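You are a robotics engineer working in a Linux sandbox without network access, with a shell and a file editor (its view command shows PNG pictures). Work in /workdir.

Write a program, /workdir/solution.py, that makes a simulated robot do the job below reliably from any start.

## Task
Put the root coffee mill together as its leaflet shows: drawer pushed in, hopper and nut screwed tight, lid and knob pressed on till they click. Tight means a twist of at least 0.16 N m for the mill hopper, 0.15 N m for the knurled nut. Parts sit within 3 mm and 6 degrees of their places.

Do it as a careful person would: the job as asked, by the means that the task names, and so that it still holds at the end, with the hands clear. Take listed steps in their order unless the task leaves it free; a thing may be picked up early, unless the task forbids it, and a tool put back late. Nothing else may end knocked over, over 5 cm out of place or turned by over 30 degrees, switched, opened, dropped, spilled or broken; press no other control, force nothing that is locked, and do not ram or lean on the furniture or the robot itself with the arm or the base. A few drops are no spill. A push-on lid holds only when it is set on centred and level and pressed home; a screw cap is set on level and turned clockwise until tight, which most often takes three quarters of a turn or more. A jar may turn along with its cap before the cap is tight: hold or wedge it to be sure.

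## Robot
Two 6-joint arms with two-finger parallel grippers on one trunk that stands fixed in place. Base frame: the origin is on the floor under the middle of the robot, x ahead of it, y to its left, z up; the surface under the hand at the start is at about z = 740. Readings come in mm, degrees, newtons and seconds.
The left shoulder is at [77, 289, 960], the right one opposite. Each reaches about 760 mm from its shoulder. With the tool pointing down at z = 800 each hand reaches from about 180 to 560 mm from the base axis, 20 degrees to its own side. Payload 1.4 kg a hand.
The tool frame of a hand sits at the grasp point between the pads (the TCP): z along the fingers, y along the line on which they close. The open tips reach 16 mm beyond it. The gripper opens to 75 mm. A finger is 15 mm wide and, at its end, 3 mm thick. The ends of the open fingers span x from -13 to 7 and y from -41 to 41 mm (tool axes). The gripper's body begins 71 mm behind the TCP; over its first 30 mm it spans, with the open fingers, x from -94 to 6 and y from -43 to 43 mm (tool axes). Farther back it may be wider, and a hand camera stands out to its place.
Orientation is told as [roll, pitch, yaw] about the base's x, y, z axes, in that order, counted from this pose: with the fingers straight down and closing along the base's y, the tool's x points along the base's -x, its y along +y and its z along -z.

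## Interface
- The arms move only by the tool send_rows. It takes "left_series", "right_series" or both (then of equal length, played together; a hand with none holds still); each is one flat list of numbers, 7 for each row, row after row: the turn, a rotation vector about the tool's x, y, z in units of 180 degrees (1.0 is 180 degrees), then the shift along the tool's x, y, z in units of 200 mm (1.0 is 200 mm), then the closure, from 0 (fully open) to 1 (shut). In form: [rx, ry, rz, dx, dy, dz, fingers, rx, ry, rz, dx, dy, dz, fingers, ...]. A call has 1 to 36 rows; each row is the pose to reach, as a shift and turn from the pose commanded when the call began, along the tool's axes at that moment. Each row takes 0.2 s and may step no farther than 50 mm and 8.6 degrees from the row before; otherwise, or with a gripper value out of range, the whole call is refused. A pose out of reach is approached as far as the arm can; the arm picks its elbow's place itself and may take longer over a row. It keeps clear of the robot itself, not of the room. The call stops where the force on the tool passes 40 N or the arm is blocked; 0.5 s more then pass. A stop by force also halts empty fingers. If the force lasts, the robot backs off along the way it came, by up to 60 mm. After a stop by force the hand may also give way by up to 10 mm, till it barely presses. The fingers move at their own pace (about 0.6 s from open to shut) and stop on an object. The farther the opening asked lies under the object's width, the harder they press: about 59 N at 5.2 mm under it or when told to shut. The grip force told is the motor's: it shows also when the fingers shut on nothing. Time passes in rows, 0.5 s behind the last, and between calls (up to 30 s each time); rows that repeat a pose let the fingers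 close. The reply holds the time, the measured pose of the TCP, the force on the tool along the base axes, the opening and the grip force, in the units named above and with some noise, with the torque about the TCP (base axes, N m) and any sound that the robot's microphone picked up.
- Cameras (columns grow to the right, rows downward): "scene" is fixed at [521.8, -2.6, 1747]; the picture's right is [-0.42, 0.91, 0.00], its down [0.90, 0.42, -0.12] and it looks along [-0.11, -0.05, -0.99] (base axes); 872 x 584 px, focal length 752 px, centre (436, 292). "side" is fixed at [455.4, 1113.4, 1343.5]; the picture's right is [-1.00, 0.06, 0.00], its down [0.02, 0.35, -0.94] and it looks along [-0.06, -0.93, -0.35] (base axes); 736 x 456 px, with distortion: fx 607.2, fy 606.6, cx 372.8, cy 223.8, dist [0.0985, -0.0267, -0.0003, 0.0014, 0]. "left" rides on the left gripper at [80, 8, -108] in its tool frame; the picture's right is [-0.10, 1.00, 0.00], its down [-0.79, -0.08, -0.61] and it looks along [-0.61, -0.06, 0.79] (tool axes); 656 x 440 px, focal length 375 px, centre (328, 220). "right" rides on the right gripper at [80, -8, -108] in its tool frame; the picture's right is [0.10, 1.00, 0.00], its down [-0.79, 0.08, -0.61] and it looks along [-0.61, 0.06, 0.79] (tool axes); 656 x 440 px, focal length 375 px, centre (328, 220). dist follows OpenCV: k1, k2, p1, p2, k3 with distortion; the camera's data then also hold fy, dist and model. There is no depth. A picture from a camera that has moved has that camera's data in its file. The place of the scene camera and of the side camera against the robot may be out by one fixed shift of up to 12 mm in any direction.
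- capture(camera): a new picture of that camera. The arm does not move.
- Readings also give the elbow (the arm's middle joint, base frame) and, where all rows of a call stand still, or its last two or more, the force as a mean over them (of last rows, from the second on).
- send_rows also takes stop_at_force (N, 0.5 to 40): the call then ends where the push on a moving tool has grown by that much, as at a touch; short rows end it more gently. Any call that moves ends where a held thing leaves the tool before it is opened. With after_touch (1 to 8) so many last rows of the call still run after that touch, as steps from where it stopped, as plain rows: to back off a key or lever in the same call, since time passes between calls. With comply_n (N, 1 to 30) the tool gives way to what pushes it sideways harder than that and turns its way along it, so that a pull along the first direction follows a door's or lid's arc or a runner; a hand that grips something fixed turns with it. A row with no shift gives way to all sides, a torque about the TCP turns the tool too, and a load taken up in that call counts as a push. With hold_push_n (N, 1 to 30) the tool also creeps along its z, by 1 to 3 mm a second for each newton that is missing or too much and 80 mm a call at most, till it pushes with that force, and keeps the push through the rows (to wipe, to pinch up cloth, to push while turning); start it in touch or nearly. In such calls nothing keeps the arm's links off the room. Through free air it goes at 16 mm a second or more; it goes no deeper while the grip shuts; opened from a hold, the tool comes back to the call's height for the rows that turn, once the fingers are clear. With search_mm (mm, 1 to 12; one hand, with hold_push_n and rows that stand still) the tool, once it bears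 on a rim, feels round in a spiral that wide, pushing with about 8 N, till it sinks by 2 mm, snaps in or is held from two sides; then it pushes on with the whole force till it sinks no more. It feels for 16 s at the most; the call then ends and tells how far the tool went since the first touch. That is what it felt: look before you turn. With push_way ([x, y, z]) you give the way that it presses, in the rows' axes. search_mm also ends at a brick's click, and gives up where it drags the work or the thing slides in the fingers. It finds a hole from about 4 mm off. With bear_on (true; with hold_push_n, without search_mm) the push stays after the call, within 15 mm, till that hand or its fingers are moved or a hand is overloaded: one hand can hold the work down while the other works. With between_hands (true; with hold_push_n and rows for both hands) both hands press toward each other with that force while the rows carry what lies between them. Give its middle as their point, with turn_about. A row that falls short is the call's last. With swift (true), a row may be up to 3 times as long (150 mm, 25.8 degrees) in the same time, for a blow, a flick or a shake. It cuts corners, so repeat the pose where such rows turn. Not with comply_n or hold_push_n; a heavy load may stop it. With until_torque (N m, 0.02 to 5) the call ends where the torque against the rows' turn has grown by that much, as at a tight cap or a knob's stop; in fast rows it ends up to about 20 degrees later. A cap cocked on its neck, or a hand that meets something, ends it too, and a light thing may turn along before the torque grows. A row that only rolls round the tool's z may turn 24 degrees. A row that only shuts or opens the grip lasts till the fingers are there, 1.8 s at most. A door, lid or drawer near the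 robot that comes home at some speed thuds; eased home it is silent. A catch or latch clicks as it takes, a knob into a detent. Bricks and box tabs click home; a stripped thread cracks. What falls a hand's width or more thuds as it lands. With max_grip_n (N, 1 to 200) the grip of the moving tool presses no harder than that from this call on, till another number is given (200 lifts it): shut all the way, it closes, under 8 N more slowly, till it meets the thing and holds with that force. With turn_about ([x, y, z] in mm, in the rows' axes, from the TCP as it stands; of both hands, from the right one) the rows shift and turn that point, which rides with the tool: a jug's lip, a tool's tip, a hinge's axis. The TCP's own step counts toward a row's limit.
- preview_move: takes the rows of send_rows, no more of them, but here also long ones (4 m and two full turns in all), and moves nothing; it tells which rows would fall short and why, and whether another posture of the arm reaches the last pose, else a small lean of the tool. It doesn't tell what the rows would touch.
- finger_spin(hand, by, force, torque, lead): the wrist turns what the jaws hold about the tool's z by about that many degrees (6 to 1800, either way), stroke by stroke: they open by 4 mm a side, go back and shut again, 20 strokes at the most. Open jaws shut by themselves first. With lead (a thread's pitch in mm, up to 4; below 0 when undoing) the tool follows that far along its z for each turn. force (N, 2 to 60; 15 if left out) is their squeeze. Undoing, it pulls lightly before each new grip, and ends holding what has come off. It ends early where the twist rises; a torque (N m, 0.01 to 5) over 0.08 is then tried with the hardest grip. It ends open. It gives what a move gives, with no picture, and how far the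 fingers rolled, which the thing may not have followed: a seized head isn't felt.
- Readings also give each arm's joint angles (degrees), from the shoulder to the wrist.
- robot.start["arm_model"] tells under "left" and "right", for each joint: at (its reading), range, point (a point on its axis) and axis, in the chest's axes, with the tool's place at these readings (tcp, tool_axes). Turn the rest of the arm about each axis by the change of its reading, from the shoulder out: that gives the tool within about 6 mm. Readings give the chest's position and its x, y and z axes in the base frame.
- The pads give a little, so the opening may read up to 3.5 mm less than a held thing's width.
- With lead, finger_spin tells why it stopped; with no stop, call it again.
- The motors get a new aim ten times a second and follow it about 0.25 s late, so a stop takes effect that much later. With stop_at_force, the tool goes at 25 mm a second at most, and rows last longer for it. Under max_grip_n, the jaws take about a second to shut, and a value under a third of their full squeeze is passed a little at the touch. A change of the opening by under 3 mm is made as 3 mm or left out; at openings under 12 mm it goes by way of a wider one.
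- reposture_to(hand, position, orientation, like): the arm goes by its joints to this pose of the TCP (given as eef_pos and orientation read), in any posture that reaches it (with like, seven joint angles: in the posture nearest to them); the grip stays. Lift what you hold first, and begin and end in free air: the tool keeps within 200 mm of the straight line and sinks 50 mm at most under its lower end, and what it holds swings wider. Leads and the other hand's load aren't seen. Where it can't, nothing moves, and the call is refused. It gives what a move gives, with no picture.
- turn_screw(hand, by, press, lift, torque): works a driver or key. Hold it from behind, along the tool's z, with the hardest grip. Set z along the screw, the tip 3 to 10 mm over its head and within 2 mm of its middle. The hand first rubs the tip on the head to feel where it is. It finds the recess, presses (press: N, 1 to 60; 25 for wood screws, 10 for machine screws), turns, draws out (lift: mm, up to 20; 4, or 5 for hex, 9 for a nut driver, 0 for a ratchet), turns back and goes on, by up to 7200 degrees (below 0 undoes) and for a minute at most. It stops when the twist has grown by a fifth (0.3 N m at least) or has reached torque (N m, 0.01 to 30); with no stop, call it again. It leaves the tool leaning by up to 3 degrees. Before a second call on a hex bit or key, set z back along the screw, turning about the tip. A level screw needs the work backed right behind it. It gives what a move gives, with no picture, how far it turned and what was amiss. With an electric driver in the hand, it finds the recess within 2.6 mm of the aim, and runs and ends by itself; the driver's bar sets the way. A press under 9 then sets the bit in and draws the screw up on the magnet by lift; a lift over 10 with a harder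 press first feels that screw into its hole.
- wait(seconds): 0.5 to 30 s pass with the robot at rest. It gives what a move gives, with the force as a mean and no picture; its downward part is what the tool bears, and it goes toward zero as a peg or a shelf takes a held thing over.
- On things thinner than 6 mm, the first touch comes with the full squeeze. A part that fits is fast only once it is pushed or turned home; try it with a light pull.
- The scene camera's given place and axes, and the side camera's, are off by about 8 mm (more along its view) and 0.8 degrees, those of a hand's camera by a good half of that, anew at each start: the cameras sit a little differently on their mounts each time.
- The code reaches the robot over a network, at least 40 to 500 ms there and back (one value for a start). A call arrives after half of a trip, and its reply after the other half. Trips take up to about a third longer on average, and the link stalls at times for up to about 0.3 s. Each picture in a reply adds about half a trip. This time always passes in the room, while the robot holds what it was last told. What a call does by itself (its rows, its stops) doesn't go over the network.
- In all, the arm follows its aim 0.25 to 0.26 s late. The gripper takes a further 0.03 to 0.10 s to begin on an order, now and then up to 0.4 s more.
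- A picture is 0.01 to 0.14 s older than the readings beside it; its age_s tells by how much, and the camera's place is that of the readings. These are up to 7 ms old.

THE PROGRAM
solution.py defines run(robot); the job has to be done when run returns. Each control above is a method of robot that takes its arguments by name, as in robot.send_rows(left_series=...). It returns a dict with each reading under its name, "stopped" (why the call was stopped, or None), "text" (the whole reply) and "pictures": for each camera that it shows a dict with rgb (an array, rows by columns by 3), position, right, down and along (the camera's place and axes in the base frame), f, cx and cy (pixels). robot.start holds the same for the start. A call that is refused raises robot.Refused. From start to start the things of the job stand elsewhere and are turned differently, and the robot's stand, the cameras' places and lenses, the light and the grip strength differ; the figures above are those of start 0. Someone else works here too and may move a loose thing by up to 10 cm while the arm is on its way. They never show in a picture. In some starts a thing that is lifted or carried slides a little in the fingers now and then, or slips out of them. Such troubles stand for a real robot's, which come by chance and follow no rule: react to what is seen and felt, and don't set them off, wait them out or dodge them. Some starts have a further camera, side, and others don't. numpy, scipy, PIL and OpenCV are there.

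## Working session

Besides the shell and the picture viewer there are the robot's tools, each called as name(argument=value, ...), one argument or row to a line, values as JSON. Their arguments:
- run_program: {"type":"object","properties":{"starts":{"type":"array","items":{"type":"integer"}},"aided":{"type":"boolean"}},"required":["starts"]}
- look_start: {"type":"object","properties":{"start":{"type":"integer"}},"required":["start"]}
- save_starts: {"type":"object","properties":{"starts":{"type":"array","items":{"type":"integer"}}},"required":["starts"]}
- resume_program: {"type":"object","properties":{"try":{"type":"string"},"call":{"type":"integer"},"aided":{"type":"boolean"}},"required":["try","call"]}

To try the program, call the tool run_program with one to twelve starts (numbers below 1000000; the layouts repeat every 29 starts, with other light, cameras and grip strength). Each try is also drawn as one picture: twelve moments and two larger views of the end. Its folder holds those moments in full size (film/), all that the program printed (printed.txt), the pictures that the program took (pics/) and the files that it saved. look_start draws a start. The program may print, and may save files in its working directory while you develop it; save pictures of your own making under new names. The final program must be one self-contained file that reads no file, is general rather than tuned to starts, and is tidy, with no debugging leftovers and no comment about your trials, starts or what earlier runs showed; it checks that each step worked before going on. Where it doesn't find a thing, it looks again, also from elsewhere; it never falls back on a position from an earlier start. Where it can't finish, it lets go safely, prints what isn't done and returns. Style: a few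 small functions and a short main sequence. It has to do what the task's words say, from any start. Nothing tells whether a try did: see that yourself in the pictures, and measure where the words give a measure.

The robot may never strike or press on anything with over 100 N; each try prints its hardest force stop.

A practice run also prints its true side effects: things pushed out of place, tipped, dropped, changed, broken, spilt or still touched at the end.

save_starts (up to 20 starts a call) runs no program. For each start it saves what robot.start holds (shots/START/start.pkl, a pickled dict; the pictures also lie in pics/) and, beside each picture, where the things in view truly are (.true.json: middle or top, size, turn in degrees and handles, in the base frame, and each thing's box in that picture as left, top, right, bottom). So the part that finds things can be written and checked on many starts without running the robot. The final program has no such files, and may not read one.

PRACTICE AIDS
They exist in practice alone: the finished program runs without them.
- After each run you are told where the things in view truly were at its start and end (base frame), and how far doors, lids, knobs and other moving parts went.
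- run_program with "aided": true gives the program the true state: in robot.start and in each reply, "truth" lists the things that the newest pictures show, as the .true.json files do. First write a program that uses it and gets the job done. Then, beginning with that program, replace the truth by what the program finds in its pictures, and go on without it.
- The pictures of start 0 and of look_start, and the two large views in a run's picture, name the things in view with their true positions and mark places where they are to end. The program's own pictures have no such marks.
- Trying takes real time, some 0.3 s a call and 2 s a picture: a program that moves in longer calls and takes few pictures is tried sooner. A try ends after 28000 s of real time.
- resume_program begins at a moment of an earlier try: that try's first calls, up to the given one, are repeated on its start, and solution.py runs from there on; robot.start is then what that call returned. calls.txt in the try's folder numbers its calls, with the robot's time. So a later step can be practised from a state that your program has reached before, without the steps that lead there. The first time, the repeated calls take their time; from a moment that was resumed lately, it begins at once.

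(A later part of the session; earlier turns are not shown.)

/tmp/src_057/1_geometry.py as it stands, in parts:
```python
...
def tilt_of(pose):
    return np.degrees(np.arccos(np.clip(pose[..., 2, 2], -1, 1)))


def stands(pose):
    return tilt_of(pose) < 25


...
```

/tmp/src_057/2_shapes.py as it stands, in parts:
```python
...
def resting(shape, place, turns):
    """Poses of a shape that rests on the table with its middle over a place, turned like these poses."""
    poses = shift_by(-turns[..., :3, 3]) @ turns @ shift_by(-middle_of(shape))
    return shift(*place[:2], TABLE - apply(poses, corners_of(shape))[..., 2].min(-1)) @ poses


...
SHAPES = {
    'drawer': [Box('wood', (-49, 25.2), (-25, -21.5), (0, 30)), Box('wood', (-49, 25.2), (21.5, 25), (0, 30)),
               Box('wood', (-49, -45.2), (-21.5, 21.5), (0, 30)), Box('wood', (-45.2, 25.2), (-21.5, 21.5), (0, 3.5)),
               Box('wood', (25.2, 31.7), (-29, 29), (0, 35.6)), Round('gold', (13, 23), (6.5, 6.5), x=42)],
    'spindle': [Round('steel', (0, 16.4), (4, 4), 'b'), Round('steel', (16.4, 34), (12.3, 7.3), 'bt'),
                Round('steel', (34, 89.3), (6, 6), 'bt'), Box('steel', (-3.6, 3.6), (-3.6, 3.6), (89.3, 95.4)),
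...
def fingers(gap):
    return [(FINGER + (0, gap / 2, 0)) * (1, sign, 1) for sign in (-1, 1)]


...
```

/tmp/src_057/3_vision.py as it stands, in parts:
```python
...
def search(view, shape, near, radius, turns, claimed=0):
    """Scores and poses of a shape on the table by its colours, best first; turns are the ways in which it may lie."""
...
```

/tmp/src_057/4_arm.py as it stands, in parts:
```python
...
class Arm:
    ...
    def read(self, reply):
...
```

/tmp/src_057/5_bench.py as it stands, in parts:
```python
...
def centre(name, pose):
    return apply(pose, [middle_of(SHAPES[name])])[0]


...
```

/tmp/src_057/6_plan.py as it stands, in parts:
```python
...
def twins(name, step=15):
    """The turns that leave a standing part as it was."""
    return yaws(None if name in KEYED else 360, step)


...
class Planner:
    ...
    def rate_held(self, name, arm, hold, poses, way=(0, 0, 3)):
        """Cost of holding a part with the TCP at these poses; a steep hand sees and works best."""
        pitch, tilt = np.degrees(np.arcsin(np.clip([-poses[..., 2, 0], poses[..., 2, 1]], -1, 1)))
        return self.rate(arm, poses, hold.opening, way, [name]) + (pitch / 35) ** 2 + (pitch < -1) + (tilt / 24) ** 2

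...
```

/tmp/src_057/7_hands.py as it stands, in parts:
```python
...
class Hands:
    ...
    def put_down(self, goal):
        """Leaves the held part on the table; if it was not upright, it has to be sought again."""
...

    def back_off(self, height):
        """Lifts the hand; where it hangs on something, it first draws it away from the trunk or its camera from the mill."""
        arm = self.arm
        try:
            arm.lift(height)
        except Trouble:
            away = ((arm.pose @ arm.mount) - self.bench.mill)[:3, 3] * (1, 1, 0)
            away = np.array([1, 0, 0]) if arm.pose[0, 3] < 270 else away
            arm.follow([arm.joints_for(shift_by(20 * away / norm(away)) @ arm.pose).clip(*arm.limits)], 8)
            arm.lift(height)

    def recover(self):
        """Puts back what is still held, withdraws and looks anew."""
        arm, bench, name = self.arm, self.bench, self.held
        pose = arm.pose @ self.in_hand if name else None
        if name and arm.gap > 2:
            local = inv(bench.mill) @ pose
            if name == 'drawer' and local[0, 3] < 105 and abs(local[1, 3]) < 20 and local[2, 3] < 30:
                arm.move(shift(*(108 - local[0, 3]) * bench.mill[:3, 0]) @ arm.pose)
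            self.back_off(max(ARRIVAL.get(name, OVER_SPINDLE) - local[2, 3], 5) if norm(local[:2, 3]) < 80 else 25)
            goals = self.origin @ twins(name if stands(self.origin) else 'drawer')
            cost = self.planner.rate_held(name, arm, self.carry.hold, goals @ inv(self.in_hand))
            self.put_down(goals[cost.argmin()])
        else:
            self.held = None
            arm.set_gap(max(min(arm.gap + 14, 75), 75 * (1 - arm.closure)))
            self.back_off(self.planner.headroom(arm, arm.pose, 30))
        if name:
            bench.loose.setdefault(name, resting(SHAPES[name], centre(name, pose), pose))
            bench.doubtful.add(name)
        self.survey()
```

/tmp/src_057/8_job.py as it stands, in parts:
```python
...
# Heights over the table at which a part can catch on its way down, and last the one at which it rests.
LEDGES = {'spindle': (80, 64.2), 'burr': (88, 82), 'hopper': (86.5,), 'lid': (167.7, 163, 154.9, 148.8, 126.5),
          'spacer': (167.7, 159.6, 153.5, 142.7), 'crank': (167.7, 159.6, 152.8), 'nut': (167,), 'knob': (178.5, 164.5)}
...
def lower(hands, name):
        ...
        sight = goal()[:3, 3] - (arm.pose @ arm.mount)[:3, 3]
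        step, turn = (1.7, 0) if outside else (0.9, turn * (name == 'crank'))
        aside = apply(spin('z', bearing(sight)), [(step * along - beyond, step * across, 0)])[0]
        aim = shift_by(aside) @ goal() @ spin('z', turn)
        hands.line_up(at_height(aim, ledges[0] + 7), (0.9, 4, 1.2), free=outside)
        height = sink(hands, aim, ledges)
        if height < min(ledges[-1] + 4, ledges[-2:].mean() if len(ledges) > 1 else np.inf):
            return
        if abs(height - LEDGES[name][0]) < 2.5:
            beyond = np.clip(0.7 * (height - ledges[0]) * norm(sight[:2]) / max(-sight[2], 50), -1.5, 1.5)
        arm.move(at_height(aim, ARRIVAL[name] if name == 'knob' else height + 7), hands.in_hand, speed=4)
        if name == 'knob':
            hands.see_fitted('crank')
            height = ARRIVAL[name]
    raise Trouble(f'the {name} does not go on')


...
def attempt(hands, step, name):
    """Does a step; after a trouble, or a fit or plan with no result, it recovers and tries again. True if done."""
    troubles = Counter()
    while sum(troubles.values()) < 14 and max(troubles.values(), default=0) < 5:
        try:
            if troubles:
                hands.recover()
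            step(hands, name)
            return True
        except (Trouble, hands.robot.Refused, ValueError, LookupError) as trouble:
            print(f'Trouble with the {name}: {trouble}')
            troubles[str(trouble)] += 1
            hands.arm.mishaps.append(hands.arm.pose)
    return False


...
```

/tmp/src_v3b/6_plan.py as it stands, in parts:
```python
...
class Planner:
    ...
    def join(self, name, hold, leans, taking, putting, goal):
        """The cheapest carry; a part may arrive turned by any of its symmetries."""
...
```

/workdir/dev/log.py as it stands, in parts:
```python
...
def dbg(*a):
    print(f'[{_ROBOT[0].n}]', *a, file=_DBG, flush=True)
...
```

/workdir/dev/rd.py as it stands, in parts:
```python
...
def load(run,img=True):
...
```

```bash
cd /workdir; for r in 275 295; do echo == $r; grep "STEP\|CARRY\|TROUBLE\|EXAM\|INSPECT" runs/057_start$r/dbg.txt | cut -c1-170 | head -32; done
```

```text
== 275
[17] t=64 STEP slide_in drawer
[17] CARRY drawer right pitch 43 43 cost 9.0 tip 16 ('aside', array([ 401.4, -377.9]), 0)
[38] CARRY drawer right pitch 30 30 cost 2.8 tip 10 SEAT
[75] t=231 STEP set_on spindle
[75] CARRY nut left pitch 53 53 cost 22.7 tip 4 ('aside', array([497.6,   6.1]), 0)
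[89] TROUBLE the left hand is held up
[94] CARRY nut left pitch 50 50 cost 20.0 tip 4 ('aside', array([473.6, -41.9]), 0)
[106] TROUBLE the fingers missed the nut
[118]    EXAM nut True [624.8 -67.3 751.9] -> [624.7 -67.5 748.5] tilt 0
[118] CARRY nut left pitch 53 53 cost 25.0 tip 4 ('aside', array([473.6, -41.9]), 0)
[134] TROUBLE the left hand is held up
[139] CARRY nut left pitch 50 50 cost 26.0 tip 4 ('aside', array([473.6, -41.9]), 0)
[155] TROUBLE the fingers missed the nut
[167]    EXAM nut True [613.9 -67.6 751.9] -> [616.8 -67.  748.5] tilt 0
[167] CARRY nut left pitch 50 50 cost 19.0 tip 4 ('aside', array([425.6, -89.9]), 0)
[186] TROUBLE the fingers missed the nut
[198]    EXAM nut True [606.9 -65.6 751.9] -> [610.2 -63.  748.5] tilt 0
[198] CARRY nut left pitch 50 50 cost 20.0 tip 4 ('aside', array([473.6, -41.9]), 0)
[220] CARRY spindle right pitch 30 30 cost 1.8 tip 55 SEAT
[248] t=872 STEP set_on burr
[248] CARRY burr right pitch 30 30 cost 2.8 tip 7 SEAT
[289] t=967 STEP screw_hopper hopper
[289] CARRY hopper right pitch 30 30 cost 2.3 tip 22 SEAT
[390] t=1268 STEP press_on lid
[390] CARRY lid right pitch 30 30 cost 2.3 tip 10 SEAT
[431] t=1394 STEP set_on spacer
[431] CARRY spacer right pitch 30 30 cost 1.9 tip 2 SEAT
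[466] t=1477 STEP set_crank crank
[472] CARRY crank right pitch 38 38 cost 4.4 tip 1 SEAT
[507] t=1591 STEP screw_nut nut
[507] CARRY nut right pitch 30 30 cost 2.2 tip 4 SEAT
[806] t=2361 STEP press_knob knob
== 295
[16] t=70 STEP slide_in drawer
[16] CARRY lid right pitch 5 5 cost 3.6 tip 10 ('aside', array([ 368.5, -145.3]), 0)
[32] CARRY drawer left pitch 30 30 cost 3.2 tip 10 SEAT
[78] t=274 STEP set_on spindle
[78] CARRY nut right pitch 28 28 cost 21.3 tip 4 ('aside', array([464.5,  -1.3]), 0)
[89] TROUBLE the right hand is held up
[94] CARRY nut right pitch 18 18 cost 14.9 tip 4 ('aside', array([416.5, -97.3]), 0)
[113] CARRY spindle right pitch 23 23 cost 0.9 tip 55 SEAT
[143] t=494 STEP set_on burr
[143] CARRY burr right pitch 23 23 cost 2.0 tip 7 SEAT
[180] t=593 STEP screw_hopper hopper
[180] CARRY hopper right pitch 53 53 cost 5.5 tip 22 SEAT
[265] t=870 STEP press_on lid
[265] CARRY lid right pitch 23 23 cost 1.0 tip 10 SEAT
[302] t=990 STEP set_on spacer
[302] CARRY spacer right pitch 23 23 cost 1.0 tip 2 SEAT
[332] t=1069 STEP set_crank crank
[338] CARRY crank right pitch 23 23 cost 1.7 tip 1 SEAT
[367] t=1175 STEP screw_nut nut
[367] CARRY nut right pitch 23 23 cost 1.2 tip 4 SEAT
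[606] t=1850 STEP press_knob knob
[621] CARRY knob right pitch 15 15 cost 0.5 tip 11 SEAT
[660] t=2024 STEP aim_crank crank
```

```bash
cd /workdir; sed -n 578,606p runs/057_start283/dbg.txt | cut -c1-220; cat dev/rd.py; cat > /tmp/a.py <<'E'
import pickle,numpy as np
np.set_printoptions(precision=1,suppress=True,linewidth=200)
f=open('/workdir/runs/057_start283/log.pkl','rb'); n=0
while True:
    try: name,kw,o=pickle.load(f)
    except EOFError: break
    if 359<=n<=378:
        rows=np.array(kw.get('right_series',[0]*7)).reshape(-1,7)
        print(n,name,len(rows),'t',o.get('t'),o.get('right_eef_pos'),o.get('right_orientation'),o.get('right_contact_force'),o.get('right_finger_gap'),o.get('right_joint angles'),'last',rows[-1,3:6]*200,str(o.get('stopped'))[:60])
    n+=1
E
python3 /tmp/a.py
```

```text
[361]   fit mill s=0.48 n=253 d=[-0.5  0.3 -0.1 -0.   0.1  0.3]
[361]   fit lid s=0.81 n=155 d=[-0.   0.   0.4 -0.3  1.1  0. ]
[361]    AT [ -0.3  -0.2 126.6] [ 0.3 -0.4] yaw -165.2 gap 24.1 lag [-0.1  0.6  0.1 -0.4  0.1 -0.2]
[363]    PRESS [  0.8   0.2 125.2] [ 0.2 -0. ] yaw -165.1 F [-0.6, -2.4, 2.8]
[364] EVENT {'stopped': 'stopped in row 28 (right hand): the arm was blocked; the commanded pose is now the measured one'}
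[364]    PRESS [ -0.    0.4 126.2] [ 0.3 -0.2] yaw -165.1 F [-0.1, 0.2, 1.4]
[364] TROUBLE the lid does not click
[364] t=1108 recover
[366]   follow r 11 miss [-2.3 -0.2 -8.3] 
[366] t=1115 put_down
[367] EVENT {'stopped': 'stopped in row 15 (right hand): the force on the tool passed its limit at 68 N (the readings are from after th'}
[367] TROUBLE the right arm did not arrive: stopped in row 15 (right hand): the force on the tool passed its limit at 68 N (the readings are from after the stop); the commanded pose is now the measured one
[367] t=1119 recover
[369]   follow r 6 miss [-0.3  0.2 -2.8] 
[369] t=1126 put_down
[370] EVENT {'stopped': 'stopped in row 4 (right hand): the force on the tool passed its limit at 52 N (the readings are from after the'}
[370] TROUBLE the right arm did not arrive: stopped in row 4 (right hand): the force on the tool passed its limit at 52 N (the readings are from after the stop); the commanded pose is now the measured one
[370] t=1127 recover
[372]   follow r 6 miss [-1.4  0.4 -3.1] 
[372] t=1134 put_down
[373]   follow r 11 miss [-2.4  0.7  7.2] 
[374] EVENT {'stopped': 'stopped in row 3 (right hand): the force on the tool passed its limit at 50 N (the readings are from after the'}
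[374] TROUBLE the right arm did not arrive: stopped in row 3 (right hand): the force on the tool passed its limit at 50 N (the readings are from after the stop); the commanded pose is now the measured one
[378]   follow r 6 miss [-0.8  0.5 -2.8] 
[378] t=1148 survey
[380]   follow r 143 miss [0.2 0.8 2.7] 
[381]    DOUBTFUL {'lid'}
[381] t=1157 survey
[382]    DOUBTFUL {'lid'}
import pickle,cv2,numpy as np,glob
np.set_printoptions(precision=2,suppress=True,linewidth=170)
def load(run,img=True):
    p=glob.glob(f'/workdir/runs/{run:03d}_*')[0] if isinstance(run,int) else run
    f=open(p+'/log.pkl','rb'); L=[]
    while True:
        try: n,kw,o=pickle.load(f)
        except EOFError: break
        for c,pc in o.get('pictures',{}).items():
            if img: pc['rgb']=np.ascontiguousarray(cv2.imdecode(np.frombuffer(pc['rgb'],np.uint8),1)[...,::-1])
        L.append((n,kw,o))
    return L
def sheet(ims,cols,path='/tmp/a.png',scale=1,bgr=False):
    h=max(i.shape[0] for i in ims); w=max(i.shape[1] for i in ims)
    rows=(len(ims)+cols-1)//cols; S=np.zeros((h*rows,w*cols,3),np.uint8)
    for k,i in enumerate(ims): S[k//cols*h:k//cols*h+i.shape[0],k%cols*w:k%cols*w+i.shape[1]]=i
    if scale!=1: S=cv2.resize(S,None,fx=scale,fy=scale,interpolation=cv2.INTER_AREA if scale<1 else cv2.INTER_CUBIC)
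    cv2.imwrite(path,S if bgr else S[...,::-1])
359 capture 1 t None None None None None None last [0 0 0] None
360 send_rows 22 t 1092.5 [576.2, -37.1, 877.1] [-1.1, -67.2, 30.7] [-3.8, -1.7, 1.5] 24.1 [26.3, 37.2, 0.0, 105.8, -30.2, 87.1, -1.7] last [20.3 -0.2  8.2] None
361 capture 1 t None None None None None None last [0 0 0] None
362 send_rows 3 t 1094.9 [576.3, -37.3, 877.2] [-1.1, -67.2, 30.7] [-0.9, -0.1, -1.3] 24.1 [26.3, 37.1, 0.0, 105.8, -30.2, 87.0, -1.7] last [-4.5  0.3 -1.5] None
363 send_rows 28 t 1101.2 [575.2, -37.5, 875.8] [-1.3, -66.9, 31.0] [-0.6, -2.4, 2.8] 24.1 [26.3, 37.2, 0.0, 105.9, -29.9, 87.0, -1.8] last [46.4  1.3 -4.9] None
364 send_rows 28 t 1107.9 [576.0, -37.7, 876.7] [-1.1, -67.1, 30.7] [-0.1, 0.2, 1.4] 24.1 [26.2, 37.2, 0.0, 105.8, -30.1, 87.0, -1.7] last [45.9  1.2 -3.7] stopped in row 28 (right hand): the arm was blocked; the com
365 send_rows 10 t 1110.5 [575.9, -37.6, 877.0] [-1.2, -67.1, 30.8] [-0.2, -0.8, 0.8] 24.1 [26.3, 37.1, 0.0, 105.9, -30.0, 87.0, -1.8] last [ 0.  0. -0.] None
366 send_rows 21 t 1115.3 [574.5, -38.7, 926.4] [-1.0, -65.7, 30.5] [0.7, 1.4, -0.5] 24.1 [26.2, 30.8, 0.0, 101.8, -18.3, 87.0, -1.8] last [-53.   -0.7 -21.1] None
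367 send_rows 25 t 1118.8 [474.1, -166.8, 771.0] [-2.8, -63.2, 18.4] [-1.0, 0.6, 2.8] 24.1 [19.1, 39.0, 0.0, 142.3, -64.5, 93.4, 0.3] last [198.8 -66.4 -68.6] stopped in row 15 (right hand): the force on the tool passed
368 send_rows 10 t 1121.5 [472.1, -167.7, 770.1] [-2.9, -62.7, 18.4] [-1.3, -1.1, 1.2] 24.1 [19.1, 38.8, 0.0, 142.6, -64.1, 93.4, 0.3] last [ 0. -0.  0.] None
369 send_rows 17 t 1125.5 [474.0, -166.6, 793.3] [-2.7, -62.8, 18.2] [-0.1, -0.2, -0.3] 24.1 [19.2, 32.8, 0.0, 142.8, -58.3, 93.6, 0.4] last [-24.   -0.2  -9.5] None
370 send_rows 15 t 1126.9 [474.0, -167.3, 772.5] [-2.7, -63.7, 18.1] [-1.4, 0.4, 3.2] 24.1 [19.1, 39.0, 0.0, 142.6, -65.4, 93.6, 0.4] last [14.3 -3.3 16.9] stopped in row 4 (right hand): the force on the tool passed 
371 send_rows 10 t 1129.6 [472.0, -168.4, 771.5] [-2.8, -63.2, 18.2] [-2.0, -0.5, 0.2] 24.1 [19.1, 38.8, 0.0, 142.9, -64.9, 93.6, 0.4] last [0. 0. 0.] None
372 send_rows 17 t 1133.6 [472.8, -167.3, 794.5] [-2.3, -63.4, 17.8] [-1.5, -0.7, -1.7] 24.1 [19.1, 32.8, 0.0, 143.5, -59.6, 93.4, 0.6] last [-24.2  -0.   -9.3] None
373 send_rows 15 t 1137.2 [480.8, -168.1, 779.7] [-2.5, -66.6, 17.3] [-8.1, -1.5, 14.3] 24.1 [18.8, 39.8, 0.0, 142.7, -69.0, 93.9, 0.6] last [15.  -3.1 18.4] None
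374 send_rows 17 t 1138.4 [480.1, -166.6, 779.4] [-2.5, -66.4, 17.5] [-1.6, 1.1, 2.7] 24.1 [19.0, 39.7, 0.0, 142.6, -68.8, 93.8, 0.6] last [25.   0.1 12.5] stopped in row 3 (right hand): the force on the tool passed 
375 send_rows 3 t 1139.7 [480.1, -166.6, 779.6] [-2.5, -66.4, 17.5] [-0.9, -0.7, 1.7] 24.1 [19.0, 39.7, 0.0, 142.6, -68.8, 93.8, 0.6] last [-0.  0. -0.] None
376 send_rows 2 t 1140.9 [480.1, -166.8, 779.6] [-2.5, -66.4, 17.5] [0.2, -1.0, 2.2] 40.3 [19.0, 39.7, 0.0, 142.7, -68.8, 93.8, 0.6] last [-0.  0. -0.] None
377 send_rows 10 t 1143.5 [480.0, -166.7, 779.4] [-2.7, -66.3, 17.7] [-1.5, -1.3, 0.9] 40.3 [19.0, 39.7, 0.0, 142.6, -68.6, 93.9, 0.5] last [-0.  0. -0.] None
378 send_rows 17 t 1147.5 [479.5, -166.5, 801.9] [-2.3, -66.3, 17.4] [0.3, -1.4, -1.5] 40.3 [19.0, 33.4, 0.0, 143.5, -63.2, 93.8, 0.7] last [-23.   -0.6  -9.6] None
```

```bash
cd /workdir; sed -n '/^\[75\] t=231/,/^\[220\] CARRY/p' runs/057_start275/dbg.txt | grep -v "fit mill\|fit nut s=0.[0-2]" | grep -v "^\[1[01][0-9]\]   fit\|^\[16[0-9]\]   fit\|^\[19[0-9]\]   fit" | cut -c1-170 | head -120
```

```text
[75] t=231 STEP set_on spindle
[75] CARRY nut left pitch 53 53 cost 22.7 tip 4 ('aside', array([497.6,   6.1]), 0)
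[77]   follow r 101 miss [-1.3 -2.2  1.7] 
[79]   follow l 104 miss [ 0.3 -0.4  5.6] 
[80]   fit nut s=0.56 n=150 d=[-0.4  2.  -0.   0.   0.   0. ]
[80]   fit nut s=0.56 n=150 d=[-0.4  0.1 -0.   0.   0.   0. ]
[80]   fit nut s=0.57 n=149 d=[ 0.7 -0.5 -0.7  0.   0.1 -0. ]
[80] t=260 descend
[82]   follow l 30 miss [ -4.7   0.1 -13.5] 
[84]   follow l 1 miss [ 4.  -1.5  8.7] 
[85]   fit nut s=0.65 n=139 d=[-0.3  2.1 -0.2 -0.   0.   0. ]
[86]   follow l 1 miss [-1.5  0.1 -1.5] 
[87]   fit nut s=0.61 n=135 d=[-0.2  0.6 -0.2 -0.   0.   0. ]
[88]   follow l 0 miss [ 7.5  1.1 13.2] 
[89]   follow l 2 miss [ 3.9 -0.9 10.7] 
[89] TROUBLE the left hand is held up
[89] t=287 recover
[91]   follow l 6 miss [ -4.3   0.4 -15. ] 
[91] t=295 survey
[93]   follow l 103 miss [-2.2  1.1  5.5] 
[94]    DOUBTFUL set()
[94] CARRY nut left pitch 50 50 cost 20.0 tip 4 ('aside', array([473.6, -41.9]), 0)
[96]   follow l 104 miss [ 3.8  0.1 11.1] 
[97]   fit nut s=0.59 n=152 d=[-0.4 -1.8 -0.   0.   0.   0. ]
[97]   fit nut s=0.58 n=152 d=[-0.2  0.7 -0.   0.   0.   0. ]
[97]   fit nut s=0.61 n=152 d=[ 0.8 -0.6 -0.8  0.   0.1 -0. ]
[97] t=326 descend
[99]   follow l 26 miss [ -5.9  -0.2 -11.6] 
[101]   follow l 2 miss [ 7.2  0.5 15.8] 
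[103]   follow l 2 miss [ 1.  -0.9  1.9] 
[105]   follow l 1 miss [ 0.3 -1.1  1.4] 
[105] t=348 take
[106] TROUBLE the fingers missed the nut
[106] t=349 recover
[108]   follow l 4 miss [ -4.3   0.8 -14.2] 
[108] t=356 survey
[110]   follow l 104 miss [-1.2 -1.5  3.9] 
[111]    DOUBTFUL {'nut'}
[111] t=368 survey
[112]    DOUBTFUL {'nut'}
[115]   follow r 114 miss [2.4 2.7 9.6] 
[117]   follow r 7 miss [-2.3  0.5 -6.5] 
[118]    EXAM nut True [624.8 -67.3 751.9] -> [624.7 -67.5 748.5] tilt 0
[118] CARRY nut left pitch 53 53 cost 25.0 tip 4 ('aside', array([473.6, -41.9]), 0)
[120]   follow r 114 miss [-0.8  1.1  1.3] 
[122]   follow l 103 miss [-0.1  0.2  3.3] 
[123]   fit nut s=0.55 n=148 d=[ 0.7 -2.2 -0.   0.   0.   0. ]
[123]   fit nut s=0.55 n=148 d=[-0.8  0.4 -0.   0.   0.   0. ]
[123]   fit nut s=0.58 n=148 d=[ 0.8 -0.6 -0.7  0.   0.1 -0. ]
[123] t=422 descend
[125]   follow l 32 miss [-0.4 -1.7 -1.8] 
[127]   follow l 2 miss [-4.4  0.  -5.6] 
[128]   fit nut s=0.67 n=135 d=[ 0.3  2.  -0.4  0.   0.   0. ]
[129]   follow l 4 miss [2.7 1.4 4.9] 
[130]   fit nut s=0.58 n=135 d=[-0.3  0.4 -0.3 -0.   0.   0. ]
[131]   follow l 1 miss [ 7.  -1.1 14.1] 
[132]   follow l 2 miss [ 0.6 -0.9  2.3] 
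[133]   follow l 0 miss [0.3 0.2 2.6] 
[134]   follow l 0 miss [2.1 0.3 6.5] 
[134] TROUBLE the left hand is held up
[134] t=458 recover
[136]   follow l 4 miss [ -4.4  -0.7 -11.8] 
[136] t=464 survey
[138]   follow l 102 miss [ 0.2 -1.4  5.4] 
[139]    DOUBTFUL set()
[139] CARRY nut left pitch 50 50 cost 26.0 tip 4 ('aside', array([473.6, -41.9]), 0)
[141]   follow l 103 miss [-0.6  0.4 -2.7] 
[142]   fit nut s=0.66 n=147 d=[-0.9 -1.  -0.   0.   0.   0. ]
[142]   fit nut s=0.66 n=147 d=[ 0.2  0.2 -0.   0.   0.   0. ]
[142]   fit nut s=0.68 n=147 d=[ 0.8 -0.6 -0.7  0.   0.1 -0. ]
[142] t=496 descend
[144]   follow l 25 miss [-1.3  1.  -0.7] 
[146]   follow l 3 miss [ 0.5 -1.6  4.3] 
[147]   fit nut s=0.60 n=137 d=[ 2.1 -0.8  0.6 -0.  -0.1  0. ]
[148]   follow l 3 miss [ 1.3 -0.6  0.1] 
[149]   fit nut s=0.55 n=134 d=[-1.9  1.5 -0.1  0.   0.   0. ]
[150]   follow l 4 miss [1.3 0.3 4.4] 
[151]   follow l 0 miss [ 3.8 -0.4  6. ] 
[152]   follow l 1 miss [-0.3  1.  -1.6] 
[153]   follow l 0 miss [ 1.3 -0.9  5.3] 
[154]   follow l 1 miss [ 0.6  0.5 -1.9] 
[154] t=534 take
[155] TROUBLE the fingers missed the nut
[155] t=535 recover
[157]   follow l 3 miss [-1.6  0.4 -3.8] 
[157] t=542 survey
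[159]   follow l 103 miss [-1.1 -2.1 10.1] 
[160]    DOUBTFUL {'nut'}
[160] t=553 survey
[161]    DOUBTFUL {'nut'}
[164]   follow r 113 miss [1.4 1.6 5.1] 
[166]   follow r 1 miss [-2.1  1.  -6. ] 
[167]    EXAM nut True [613.9 -67.6 751.9] -> [616.8 -67.  748.5] tilt 0
[167] CARRY nut left pitch 50 50 cost 19.0 tip 4 ('aside', array([425.6, -89.9]), 0)
[169]   follow r 115 miss [0.3 0.3 1.1] 
[171]   follow l 103 miss [ 0.3 -1.2  6.2] 
[172]   fit nut s=0.67 n=150 d=[ 0.5 -1.  -0.   0.   0.   0. ]
[172]   fit nut s=0.67 n=150 d=[-0.1  0.5 -0.   0.   0.   0. ]
[172]   fit nut s=0.69 n=150 d=[ 0.8 -0.6 -0.7  0.   0.1 -0. ]
[172] t=605 descend
[174]   follow l 27 miss [ 4.4 -1.5  6.3] 
[176]   follow l 4 miss [1.1 0.2 2.5] 
[177]   fit nut s=0.61 n=138 d=[ 1.4 -1.4  0.9 -0.  -0.1 -0. ]
[178]   follow l 3 miss [-4.   0.8 -6.4] 
[179]   fit nut s=0.53 n=133 d=[-0.4  1.3 -0.4  0.   0.   0. ]
[180]   follow l 2 miss [1.5 0.6 0.9] 
[181]   follow l 1 miss [-1.2 -0.2 -2.7] 
[182]   follow l 2 miss [ 0.2 -1.1  3.1] 
[183]   follow l 1 miss [ 2.3 -0.1 -2.9] 
[184]   follow l 2 miss [-0.2 -0.1  3.4] 
[185]   follow l 0 miss [-1.3  0.2 -1.4] 
[185] t=648 take
[186] TROUBLE the fingers missed the nut
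[186] t=649 recover
[188]   follow l 6 miss [ 0.1  0.6 -3.3] 
[188] t=656 survey
[190]   follow l 103 miss [-0.   0.7  6. ] 
[191]    DOUBTFUL {'nut'}
[191] t=668 survey
[192]    DOUBTFUL {'nut'}
```

```bash
cd /workdir; cat > /tmp/a.py <<'E'
import glob,re,collections
R=collections.defaultdict(list); N=collections.Counter(); C=collections.defaultdict(list)
for d in sorted(glob.glob('/workdir/runs/05[0-7]_*')):
    try: L=open(d+'/dbg.txt').read().split('\n')
    except: continue
    name=None; lean=False; cur=None
    for l in L:
        m=re.search(r' lower (\w+)',l)
        if m: name=m.group(1); N[name]+=1; cur=[]; C[name].append((d[-12:],cur))
        if ' leave ' in l or 'STEP' in l or 'recover' in l: name=None
        if 'LEAN' in l: lean=True
        m=re.search(r'AT \[\s*(\S+)\s+(\S+)\s+(\S+)\s*\]',l)
        if m and name:
            if lean: cur.append(tuple(float(x) for x in m.groups()))
            lean=False
for n in C:
    print('==',n,N[n],'leans per go',collections.Counter(len(c) for _,c in C[n]).most_common())
    if n in('lid','spacer','crank','nut','knob'):
        for d,c in C[n]:
            if len(c)>(0 if n=='lid' else 3): print('  ',d,' '.join('(%.0f,%.0f,%.1f)'%x for x in c))
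E
python3 /tmp/a.py | cut -c1-260
```

```text
== spindle 60 leans per go [(0, 58), (1, 2)]
== burr 61 leans per go [(0, 55), (1, 6)]
== hopper 59 leans per go [(0, 59)]
== lid 60 leans per go [(0, 48), (1, 10), (2, 1), (8, 1)]
   050_start159 (4,6,148.6)
   050_start165 (3,7,145.2)
   051_start194 (4,7,145.3) (3,0,130.4)
   051_start196 (6,3,138.8)
   055_start206 (2,4,130.8)
   055_start219 (4,3,134.8)
   056_start243 (5,1,151.9)
   057_start270 (2,5,147.6)
   057_start275 (3,4,135.9)
   057_start277 (6,3,134.7)
   057_start279 (2,6,136.4)
   057_start283 (1,-2,165.5) (-1,-1,165.3) (-2,-1,164.8) (-4,-3,165.1) (-0,0,165.1) (1,-2,163.3) (-6,-2,161.7) (-6,-2,163.5)
== spacer 58 leans per go [(0, 49), (1, 9)]
== crank 58 leans per go [(0, 43), (1, 12), (2, 2), (6, 1)]
   056_start236 (-1,1,168.9) (2,-0,161.8) (-2,1,169.0) (2,-0,161.8) (1,-0,161.7) (1,-0,161.8)
== nut 54 leans per go [(0, 54)]
== knob 54 leans per go [(0, 50), (1, 4)]
```

```bash
cd /workdir; sed -i 's#runs/05\[0-7\]_\*#runs/0[0-4][0-9]_*#' /tmp/a.py; python3 /tmp/a.py | sed -n '/== lid/,/== spacer/p' | grep "1[56][0-9]\.[0-9])\|==" | cut -c1-240; cat > /tmp/b.py <<'E'
import pickle,numpy as np,sys
np.set_printoptions(precision=1,suppress=True,linewidth=200)
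f=open('/workdir/runs/057_start275/log.pkl','rb'); n=0
while True:
    try: name,kw,o=pickle.load(f)
    except EOFError: break
    if name!='capture' and (81<=n<=89 or 98<=n<=106 or 150<=n<=155 or 183<=n<=186 or 205<=n<=214):
        print(n,o.get('left_eef_pos'),o.get('left_orientation'),o.get('left_contact_force'),o.get('left_finger_gap'),o.get('left_joint angles'))
    n+=1
E
python3 /tmp/b.py
```

```text
== lid 74 leans per go [(0, 58), (1, 12), (2, 3), (3, 1)]
   /037_start13 (-0,-0,162.6)
   /037_start19 (-0,-0,162.8) (1,-0,162.5) (8,0,141.6)
   /038_start20 (1,2,162.4) (0,-0,162.2)
== spacer 62 leans per go [(0, 53), (1, 6), (2, 2), (3, 1)]
81 [552.2, 20.2, 878.2] [-2.0, -30.8, -30.3] [-1.4, 1.1, -0.1] 39.0 [28.9, 52.4, 0.0, 54.6, 42.2, 87.3, -1.2]
82 [648.6, -47.8, 778.9] [15.8, -50.9, -67.6] [12.5, -7.2, -3.5] 39.0 [28.4, 77.0, 0.0, 40.3, 11.7, 74.9, -24.4]
84 [654.2, -58.3, 794.3] [18.7, -53.0, -70.5] [4.3, -2.0, -0.1] 39.0 [28.9, 76.9, 0.0, 38.8, 10.5, 74.8, -24.5]
86 [650.3, -51.9, 767.0] [17.5, -51.9, -69.1] [-6.7, 3.0, -0.5] 39.0 [28.7, 78.4, 0.0, 41.1, 8.0, 75.1, -24.4]
88 [659.5, -53.4, 777.8] [19.1, -53.3, -70.0] [-8.4, 4.1, 1.4] 39.0 [28.4, 79.2, 0.0, 38.1, 8.4, 75.0, -24.2]
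89 [655.4, -53.4, 775.3] [18.5, -53.0, -69.9] [-11.6, 6.6, 3.2] 39.0 [28.6, 78.5, 0.0, 40.0, 7.8, 74.9, -24.3]
98 [554.7, 21.5, 884.0] [-1.7, -32.0, -29.9] [-7.4, 4.5, -0.9] 39.0 [28.8, 51.3, 0.0, 55.6, 41.2, 87.7, -0.9]
99 [648.6, -47.5, 791.3] [-20.3, -47.2, -3.8] [-6.8, 4.6, -2.2] 39.0 [29.2, 76.7, 0.0, 37.1, 15.8, 89.0, 17.0]
101 [659.8, -52.9, 800.4] [-21.6, -49.4, -2.8] [5.3, -3.6, 0.2] 39.0 [29.2, 79.4, 0.0, 31.0, 16.8, 89.1, 16.8]
103 [655.0, -51.6, 770.7] [-20.8, -48.3, -3.4] [-5.0, 3.4, 0.3] 39.0 [29.3, 81.5, 0.0, 32.8, 14.2, 89.1, 16.9]
105 [653.6, -50.9, 766.2] [-20.7, -48.1, -3.5] [-11.6, 6.8, 2.3] 39.0 [29.3, 81.4, 0.0, 33.9, 13.4, 89.1, 16.9]
106 [658.3, -53.1, 776.9] [-21.4, -49.2, -2.9] [0.2, -0.6, 1.4] 0.0 [29.3, 81.4, 0.0, 32.1, 14.0, 89.2, 16.9]
150 [647.8, -55.4, 770.4] [-21.3, -48.8, -11.0] [-7.6, 3.2, 0.4] 39.0 [28.5, 80.1, 0.0, 36.1, 12.1, 82.2, 11.6]
151 [649.8, -57.3, 772.0] [-21.2, -48.9, -11.0] [-5.4, 3.1, 0.0] 39.0 [28.6, 81.1, 0.0, 33.6, 13.4, 82.4, 11.5]
152 [646.8, -54.1, 764.4] [-20.9, -48.1, -11.1] [10.1, -5.4, -0.9] 39.0 [28.5, 81.0, 0.0, 35.1, 12.9, 82.4, 11.6]
153 [647.2, -56.4, 771.3] [-21.3, -48.9, -10.9] [-6.8, 3.5, 0.2] 39.0 [28.7, 79.8, 0.0, 36.6, 11.8, 82.5, 11.7]
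154 [647.4, -54.9, 764.1] [-21.6, -48.5, -10.9] [-4.9, 2.3, -0.2] 39.0 [28.5, 80.9, 0.0, 35.7, 11.9, 81.9, 11.6]
155 [650.7, -55.9, 769.4] [-22.0, -49.2, -10.5] [7.7, -4.2, -0.3] 0.0 [28.4, 81.0, 0.0, 34.9, 11.9, 81.9, 11.7]
183 [641.6, -57.2, 759.8] [-2.4, -50.8, -45.4] [5.5, -3.3, -0.6] 39.0 [28.6, 83.7, 0.0, 29.6, 17.6, 74.7, -10.9]
184 [639.4, -56.0, 766.1] [-2.4, -50.4, -45.5] [-11.0, 5.5, 1.1] 39.0 [28.5, 81.8, 0.0, 31.7, 17.8, 74.7, -11.1]
185 [638.6, -55.3, 761.3] [-2.7, -50.1, -45.3] [-8.2, 3.5, -0.4] 39.0 [28.5, 82.3, 0.0, 31.6, 17.8, 74.5, -11.1]
186 [643.1, -58.6, 768.2] [-2.2, -51.7, -45.8] [7.3, -3.6, -0.7] 0.0 [28.5, 82.3, 0.0, 31.0, 16.7, 74.4, -11.0]
205 [629.3, -50.9, 819.5] [-2.6, -50.4, -48.9] [6.4, -4.1, -0.2] 39.0 [28.0, 72.3, 0.0, 38.6, 21.2, 71.5, -13.8]
207 [629.6, -49.4, 782.4] [-2.9, -50.7, -49.1] [8.0, -4.9, -1.7] 39.0 [27.7, 75.3, 0.0, 41.3, 15.5, 70.8, -14.2]
209 [631.7, -50.3, 767.1] [-2.8, -50.9, -49.0] [2.2, -1.4, -0.6] 39.0 [27.7, 77.7, 0.0, 40.1, 14.1, 70.9, -14.1]
211 [632.2, -51.1, 762.0] [-2.5, -50.8, -49.2] [0.9, 0.1, -1.2] 39.0 [27.8, 78.7, 0.0, 38.9, 14.2, 71.2, -14.1]
212 [632.0, -51.5, 762.1] [-2.5, -50.8, -49.2] [4.0, -2.1, -0.7] 23.8 [27.8, 78.7, 0.0, 38.9, 14.2, 71.2, -14.1]
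213 [628.2, -48.4, 777.5] [-3.1, -49.7, -48.7] [1.9, -1.6, -2.1] 23.8 [27.8, 75.9, 0.0, 40.4, 16.6, 71.2, -14.1]
214 [632.4, -52.8, 791.8] [-2.4, -50.9, -49.3] [0.1, -0.5, -0.7] 23.8 [27.9, 75.8, 0.0, 38.2, 17.7, 71.2, -14.1]
```

```bash
cd /workdir; rm -f /tmp/a.png; OMP_NUM_THREADS=1 python3 dev/ov.py 057_start275 85 87 102 104 147 149 177 179 -k4 -s0.6 2>&1 | tail -3; head -20 dev/ov.py
```

```text
"""ov.py RUN n1 n2 .. | all | name : overlays of the fits; -z zoom crops"""
import sys,pickle,glob,cv2,numpy as np; sys.path.insert(0,'/workdir/dev'); import rd
def fits(p):
    f=open(p+'/fits.pkl','rb'); F=[]
    while True:
        try: F.append(pickle.load(f))
        except EOFError: return F
if __name__=='__main__':
    a=sys.argv[1:]; opt={x[1]:x[2:] for x in a if x[0]=='-'}; a=[x for x in a if x[0]!='-']
    p=sorted(glob.glob(f'/workdir/runs/{a[0]}*'))[0]; L=rd.load(p,False); F=fits(p); ims=[]
    ns=[]
    for x in a[1:]:
        if x.isdigit(): ns.append(int(x))
        elif ':' in x: lo,hi=map(int,x.split(':')); ns+=[n for n in range(lo,min(hi+1,len(L))) if L[n][2]['pictures']]
        else: ns+=sorted({f['n'] for f in F if x in('all',f['name'])})
    z=float(opt.get('z') or 1)
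    for n in ns:
        im=cv2.imdecode(np.frombuffer(list(L[n][2]['pictures'].values())[0]['rgb'],np.uint8),1); h,w=im.shape[:2]
        cx,cy=map(int,opt['c'].split(',')) if 'c' in opt else (w/2,h/2)
        W,H=(int(opt['w']),int(opt['w'])) if 'w' in opt else (656,440)
```

```bash
cd /workdir; for d in runs/0[45]*_start{14,43,72,159,188,217,246}; do [ -f $d/dbg.txt ] && echo == $d && grep "CARRY nut\|TROUBLE" $d/dbg.txt | cut -c1-130; done; sed -n '/^\[97\]/,/^\[106\]/p' runs/057_start275/dbg.txt | cut -c1-120
```

```text
== runs/046_start43
== runs/048_start43
== runs/045_start72
[175] TROUBLE the right arm did not arrive: stopped in row 7 (right hand): the held thing left the tool; the commanded pose is now
[488] CARRY nut left pitch 50 50 cost 16.5 tip 4 ('aside', array([482.8, -51. ]), 0)
[509] CARRY nut right pitch 30 30 cost 2.4 tip 4 SEAT
== runs/050_start159
[369] CARRY nut left pitch 50 50 cost 26.3 tip 4 sweep 18 ('aside', array([396.2, -89.8]), 0)
[389] TROUBLE the fingers missed the nut
[401] CARRY nut right pitch 48 48 cost 24.7 tip 4 sweep 18 ('aside', array([ 516.2, -209.8]), 0)
[419] CARRY nut right pitch 30 30 cost 2.1 tip 4 SEAT
== runs/051_start188
[350] CARRY nut left pitch 50 50 cost 16.9 tip 2 ('aside', array([414. , -61.7]), 0)
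[371] CARRY nut right pitch 30 30 cost 2.2 tip 4 SEAT
== runs/055_start217
[368] CARRY nut left pitch 50 50 cost 19.9 tip 4 ('aside', array([436.4, -11.7]), 0)
[389] CARRY nut right pitch 30 30 cost 2.1 tip 4 SEAT
== runs/056_start246
[76] CARRY nut left pitch 53 53 cost 20.5 tip 4 ('aside', array([499.2, -29.4]), 0)
[407] CARRY nut right pitch 30 30 cost 2.3 tip 4 SEAT
[97]   fit mill s=0.47 n=1434 d=[-1.6  1.7 -2.6  0.1  0.2 -0.1]
[97]   fit nut s=0.59 n=152 d=[-0.4 -1.8 -0.   0.   0.   0. ]
[97]   fit nut s=0.58 n=152 d=[-0.2  0.7 -0.   0.   0.   0. ]
[97]   fit nut s=0.61 n=152 d=[ 0.8 -0.6 -0.8  0.   0.1 -0. ]
[97] t=326 descend
[99]   follow l 26 miss [ -5.9  -0.2 -11.6] 
[100]   fit mill s=0.45 n=439 d=[-1.   0.9  1.7  0.1  0.1 -0.2]
[101]   follow l 2 miss [ 7.2  0.5 15.8] 
[102]   fit mill s=0.52 n=359 d=[-0.1 -0.   0.  -0.2  0.1  0. ]
[102]   fit nut s=0.56 n=139 d=[ 1.1 -0.5  0.4 -0.  -0.   0. ]
[103]   follow l 2 miss [ 1.  -0.9  1.9] 
[104]   fit mill s=0.51 n=353 d=[ 0.3 -0.2  0.4  0.   0.1  0. ]
[104]   fit nut s=0.51 n=135 d=[-1.1  0.7 -0.4  0.   0.   0. ]
[105]   follow l 1 miss [ 0.3 -1.1  1.4] 
[105] t=348 take
[106] TROUBLE the fingers missed the nut
```

View /tmp/a.png

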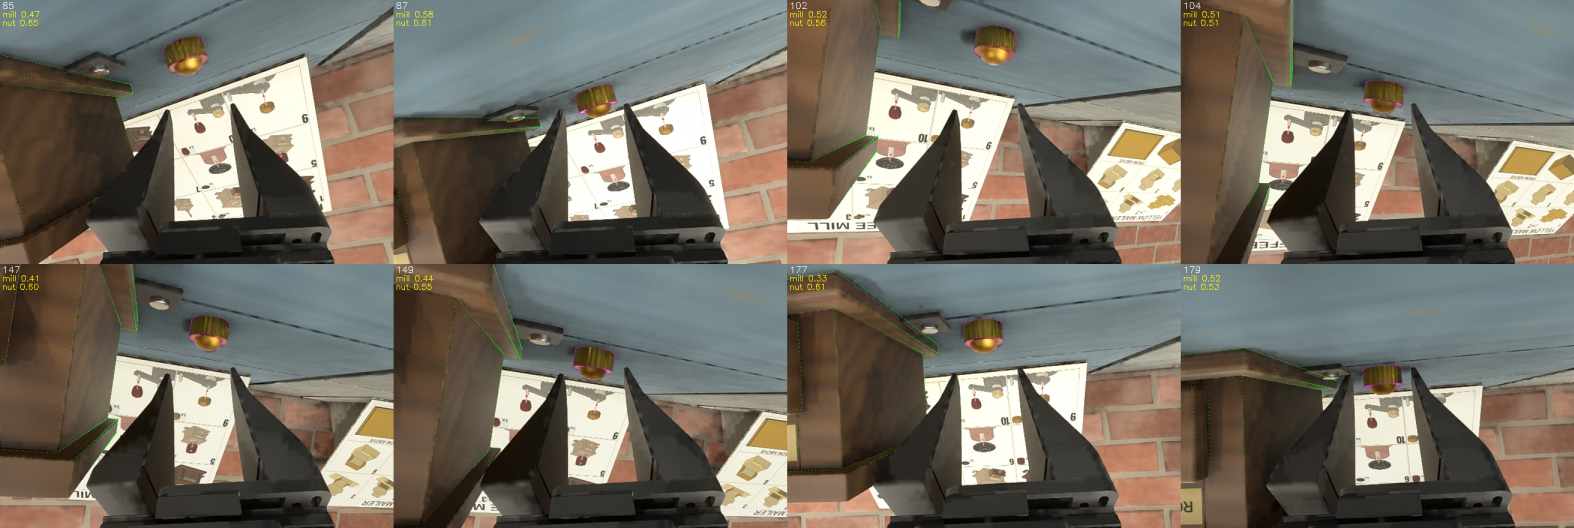

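```bash
cd /workdir; cat > /tmp/ed.py <<'E'
import sys; sys.path.insert(0,'/tmp'); from e import sub
sub('src/7_hands.py',"""            goals = self.origin @ twins(name if stands(self.origin) else 'drawer')
            cost = self.planner.rate_held(name, arm, self.carry.hold, goals @ inv(self.in_hand))
            self.put_down(goals[cost.argmin()])
""","""            self.put_back()
""")
sub('src/7_hands.py',"""    def back_off(self, height):
""","""    def put_back(self):
        """Returns the held part to where it was: upright if the hand has room for that, else as it sits in the fingers."""
        name, origin = self.held, self.origin
        goals = origin @ twins(name if stands(origin) else 'drawer')
        if name != 'spindle':
            tipped = resting(SHAPES[name], centre(name, origin), goals @ self.carry.tool @ self.in_hand)
            goals = np.vstack([tipped, goals])
        cost = self.planner.rate_held(name, self.arm, self.carry.hold, goals @ inv(self.in_hand))
        self.put_down(goals[np.argmin(cost + tilt_of(goals) / 4)])

    def back_off(self, height):
""")
sub('src/8_job.py',"'lid': (167.7, 163, 154.9,","'lid': (163, 154.9,")
sub('src/8_job.py',"if abs(height - LEDGES[name][0]) < 2.5:","if abs(height - LEDGES[name][0]) < 3.5:")
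sub('src/8_job.py',"sum(troubles.values()) < 14 and max(troubles.values(), default=0) < 5","sum(troubles.values()) < 20 and max(troubles.values(), default=0) < 7")
E
python3 /tmp/ed.py; cat src/1_geometry.py; dev/build.sh dev/log.py
```

```text
"""Assembles the root coffee mill.

The scene camera finds the mill and its parts. The hand cameras fit edge models of them, which
also tells how far each arm truly is from its readings. Lengths are in mm, angles in degrees.
"""
from collections import Counter
from contextlib import suppress
from copy import copy
from dataclasses import dataclass, replace
from itertools import product
from operator import itemgetter

import cv2
import numpy as np
from numpy.linalg import inv, norm
from scipy.spatial.transform import Rotation

TABLE = 740.0
UP = np.array([0, 0, 1.0])
first = itemgetter(0)


class Trouble(Exception):
    """A step did not work."""


class OutOfReach(Trouble):
    """There is no way for an arm to look at a place."""


# ---------------------------------------------------------------- frames and kinematics

def shift(x=0.0, y=0.0, z=0.0):
    """4x4 translation; takes arrays too."""
    xyz = np.stack(np.broadcast_arrays(x, y, z), -1)
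    pose = np.tile(np.eye(4), xyz.shape[:-1] + (1, 1))
    pose[..., :3, 3] = xyz
    return pose


def shift_by(vectors):
    return shift(*np.moveaxis(vectors, -1, 0))


def spin(axis, angle):
    """4x4 rotation about 'x', 'y' or 'z'; takes an array of angles too."""
    i, j = {'x': (1, 2), 'y': (2, 0), 'z': (0, 1)}[axis]
    angle = np.radians(angle)
    pose = np.tile(np.eye(4), angle.shape + (1, 1))
    pose[..., i, i] = pose[..., j, j] = np.cos(angle)
    pose[..., j, i], pose[..., i, j] = np.sin(angle), -np.sin(angle)
    return pose


def from_vector(vector):
    """Pose from a shift and a rotation vector."""
    pose = shift(*vector[:3])
    pose[:3, :3] = Rotation.from_rotvec(vector[3:], degrees=True).as_matrix()
    return pose


def to_vector(pose):
    return np.concatenate([pose[..., :3, 3], Rotation.from_matrix(pose[..., :3, :3]).as_rotvec(degrees=True)], -1)


def difference(goal, pose):
    """Shift and turn from a pose to a goal, in base axes."""
    return np.concatenate([(goal - pose)[..., :3, 3], to_vector(goal @ inv(pose))[..., 3:]], -1)


def apply(pose, points):
    return np.asarray(points) @ np.swapaxes(pose[..., :3, :3], -1, -2) + pose[..., None, :3, 3]


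def upright(x, y, z=TABLE, yaw=0.0):
    return shift(x, y, z) @ spin('z', yaw)


def bearing(vector):
    return np.degrees(np.arctan2(vector[..., 1], vector[..., 0]))


def yaw_of(pose):
    return bearing(pose[..., :2, 0])


def tilt_of(pose):
    return np.degrees(np.arccos(np.clip(pose[..., 2, 2], -1, 1)))


def stands(pose):
    return tilt_of(pose) < 25


def wrap(angle, period=360):
    return (angle + period / 2) % period - period / 2


DOWN = spin('y', 180)
SHOULDER = {'left': np.array([60.0, 300.0, 960.0]), 'right': np.array([60.0, -300.0, 960.0])}
UPPER_ARM, FOREARM, STRAIGHT_ELBOW = 264.0, np.hypot(245, 60), 13.76
WRIST, WRIST_TO_TCP = 74.1, shift(44, 0, 166.2)
JOINT_LOW = np.array([-140, -80, 30, -87, -87, -117])    # with a straighter elbow, friction reads as a large force
JOINT_HIGH = np.array([140, 115, 170, 87, 87, 117])


def forearm(side, q):
    """Pose of the forearm, with its origin in the elbow, at these six joint angles."""
    return (shift(*SHOULDER[side]) @ spin('z', q[..., 0]) @ shift(20) @ spin('y', q[..., 1]) @ shift(z=UPPER_ARM)
            @ spin('y', q[..., 2] - 90))


def wrist(side, q):
    """Pose of the link behind the last two joints, with its origin where their axes meet."""
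    return forearm(side, q) @ shift(245, 0, 60) @ spin('y', q[..., 3] - 90) @ shift(z=-WRIST)


def forward(side, q):
    """TCP pose at these six joint angles."""
    return wrist(side, q) @ spin('x', q[..., 4]) @ spin('z', -q[..., 5]) @ DOWN @ WRIST_TO_TCP


def inverse(side, pose):
    """Joint angles for TCP poses; an elbow under STRAIGHT_ELBOW tells how far a pose is out of reach."""
    hub = (pose @ inv(WRIST_TO_TCP))[..., :3, 3] - SHOULDER[side]
    base = bearing(hub)
    local = spin('z', -base) @ pose
    lean = np.arctan2(local[..., 0, 2], -local[..., 2, 2])
    out = norm(hub[..., :2], axis=-1) - 20 - WRIST * np.sin(lean)
    up = hub[..., 2] + WRIST * np.cos(lean)
    cosine = (out ** 2 + up ** 2 - UPPER_ARM ** 2 - FOREARM ** 2) / (2 * UPPER_ARM * FOREARM)
    bend = np.arccos(np.clip(cosine, -1, 1))
    shoulder = np.degrees(np.arctan2(out, up) - np.arctan2(FOREARM * np.sin(bend), UPPER_ARM + FOREARM * np.cos(bend)))
    elbow = np.degrees(bend) + STRAIGHT_ELBOW - 100 * np.maximum(cosine - 1, 0)
    hand = spin('y', np.degrees(lean)) @ local
    return np.stack([base, shoulder, elbow, 180 - shoulder - elbow - np.degrees(lean),
                     np.degrees(np.arcsin(np.clip(local[..., 1, 2], -1, 1))),
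                     np.degrees(np.arctan2(hand[..., 0, 1], -hand[..., 0, 0]))], -1)
  File "/tmp/ed.py", line 8
    ""","""    def put_back(self):
        ^^^^^^^^^^^^^^^^^^^^^^^^^^
SyntaxError: invalid syntax. Perhaps you forgot a comma?
```

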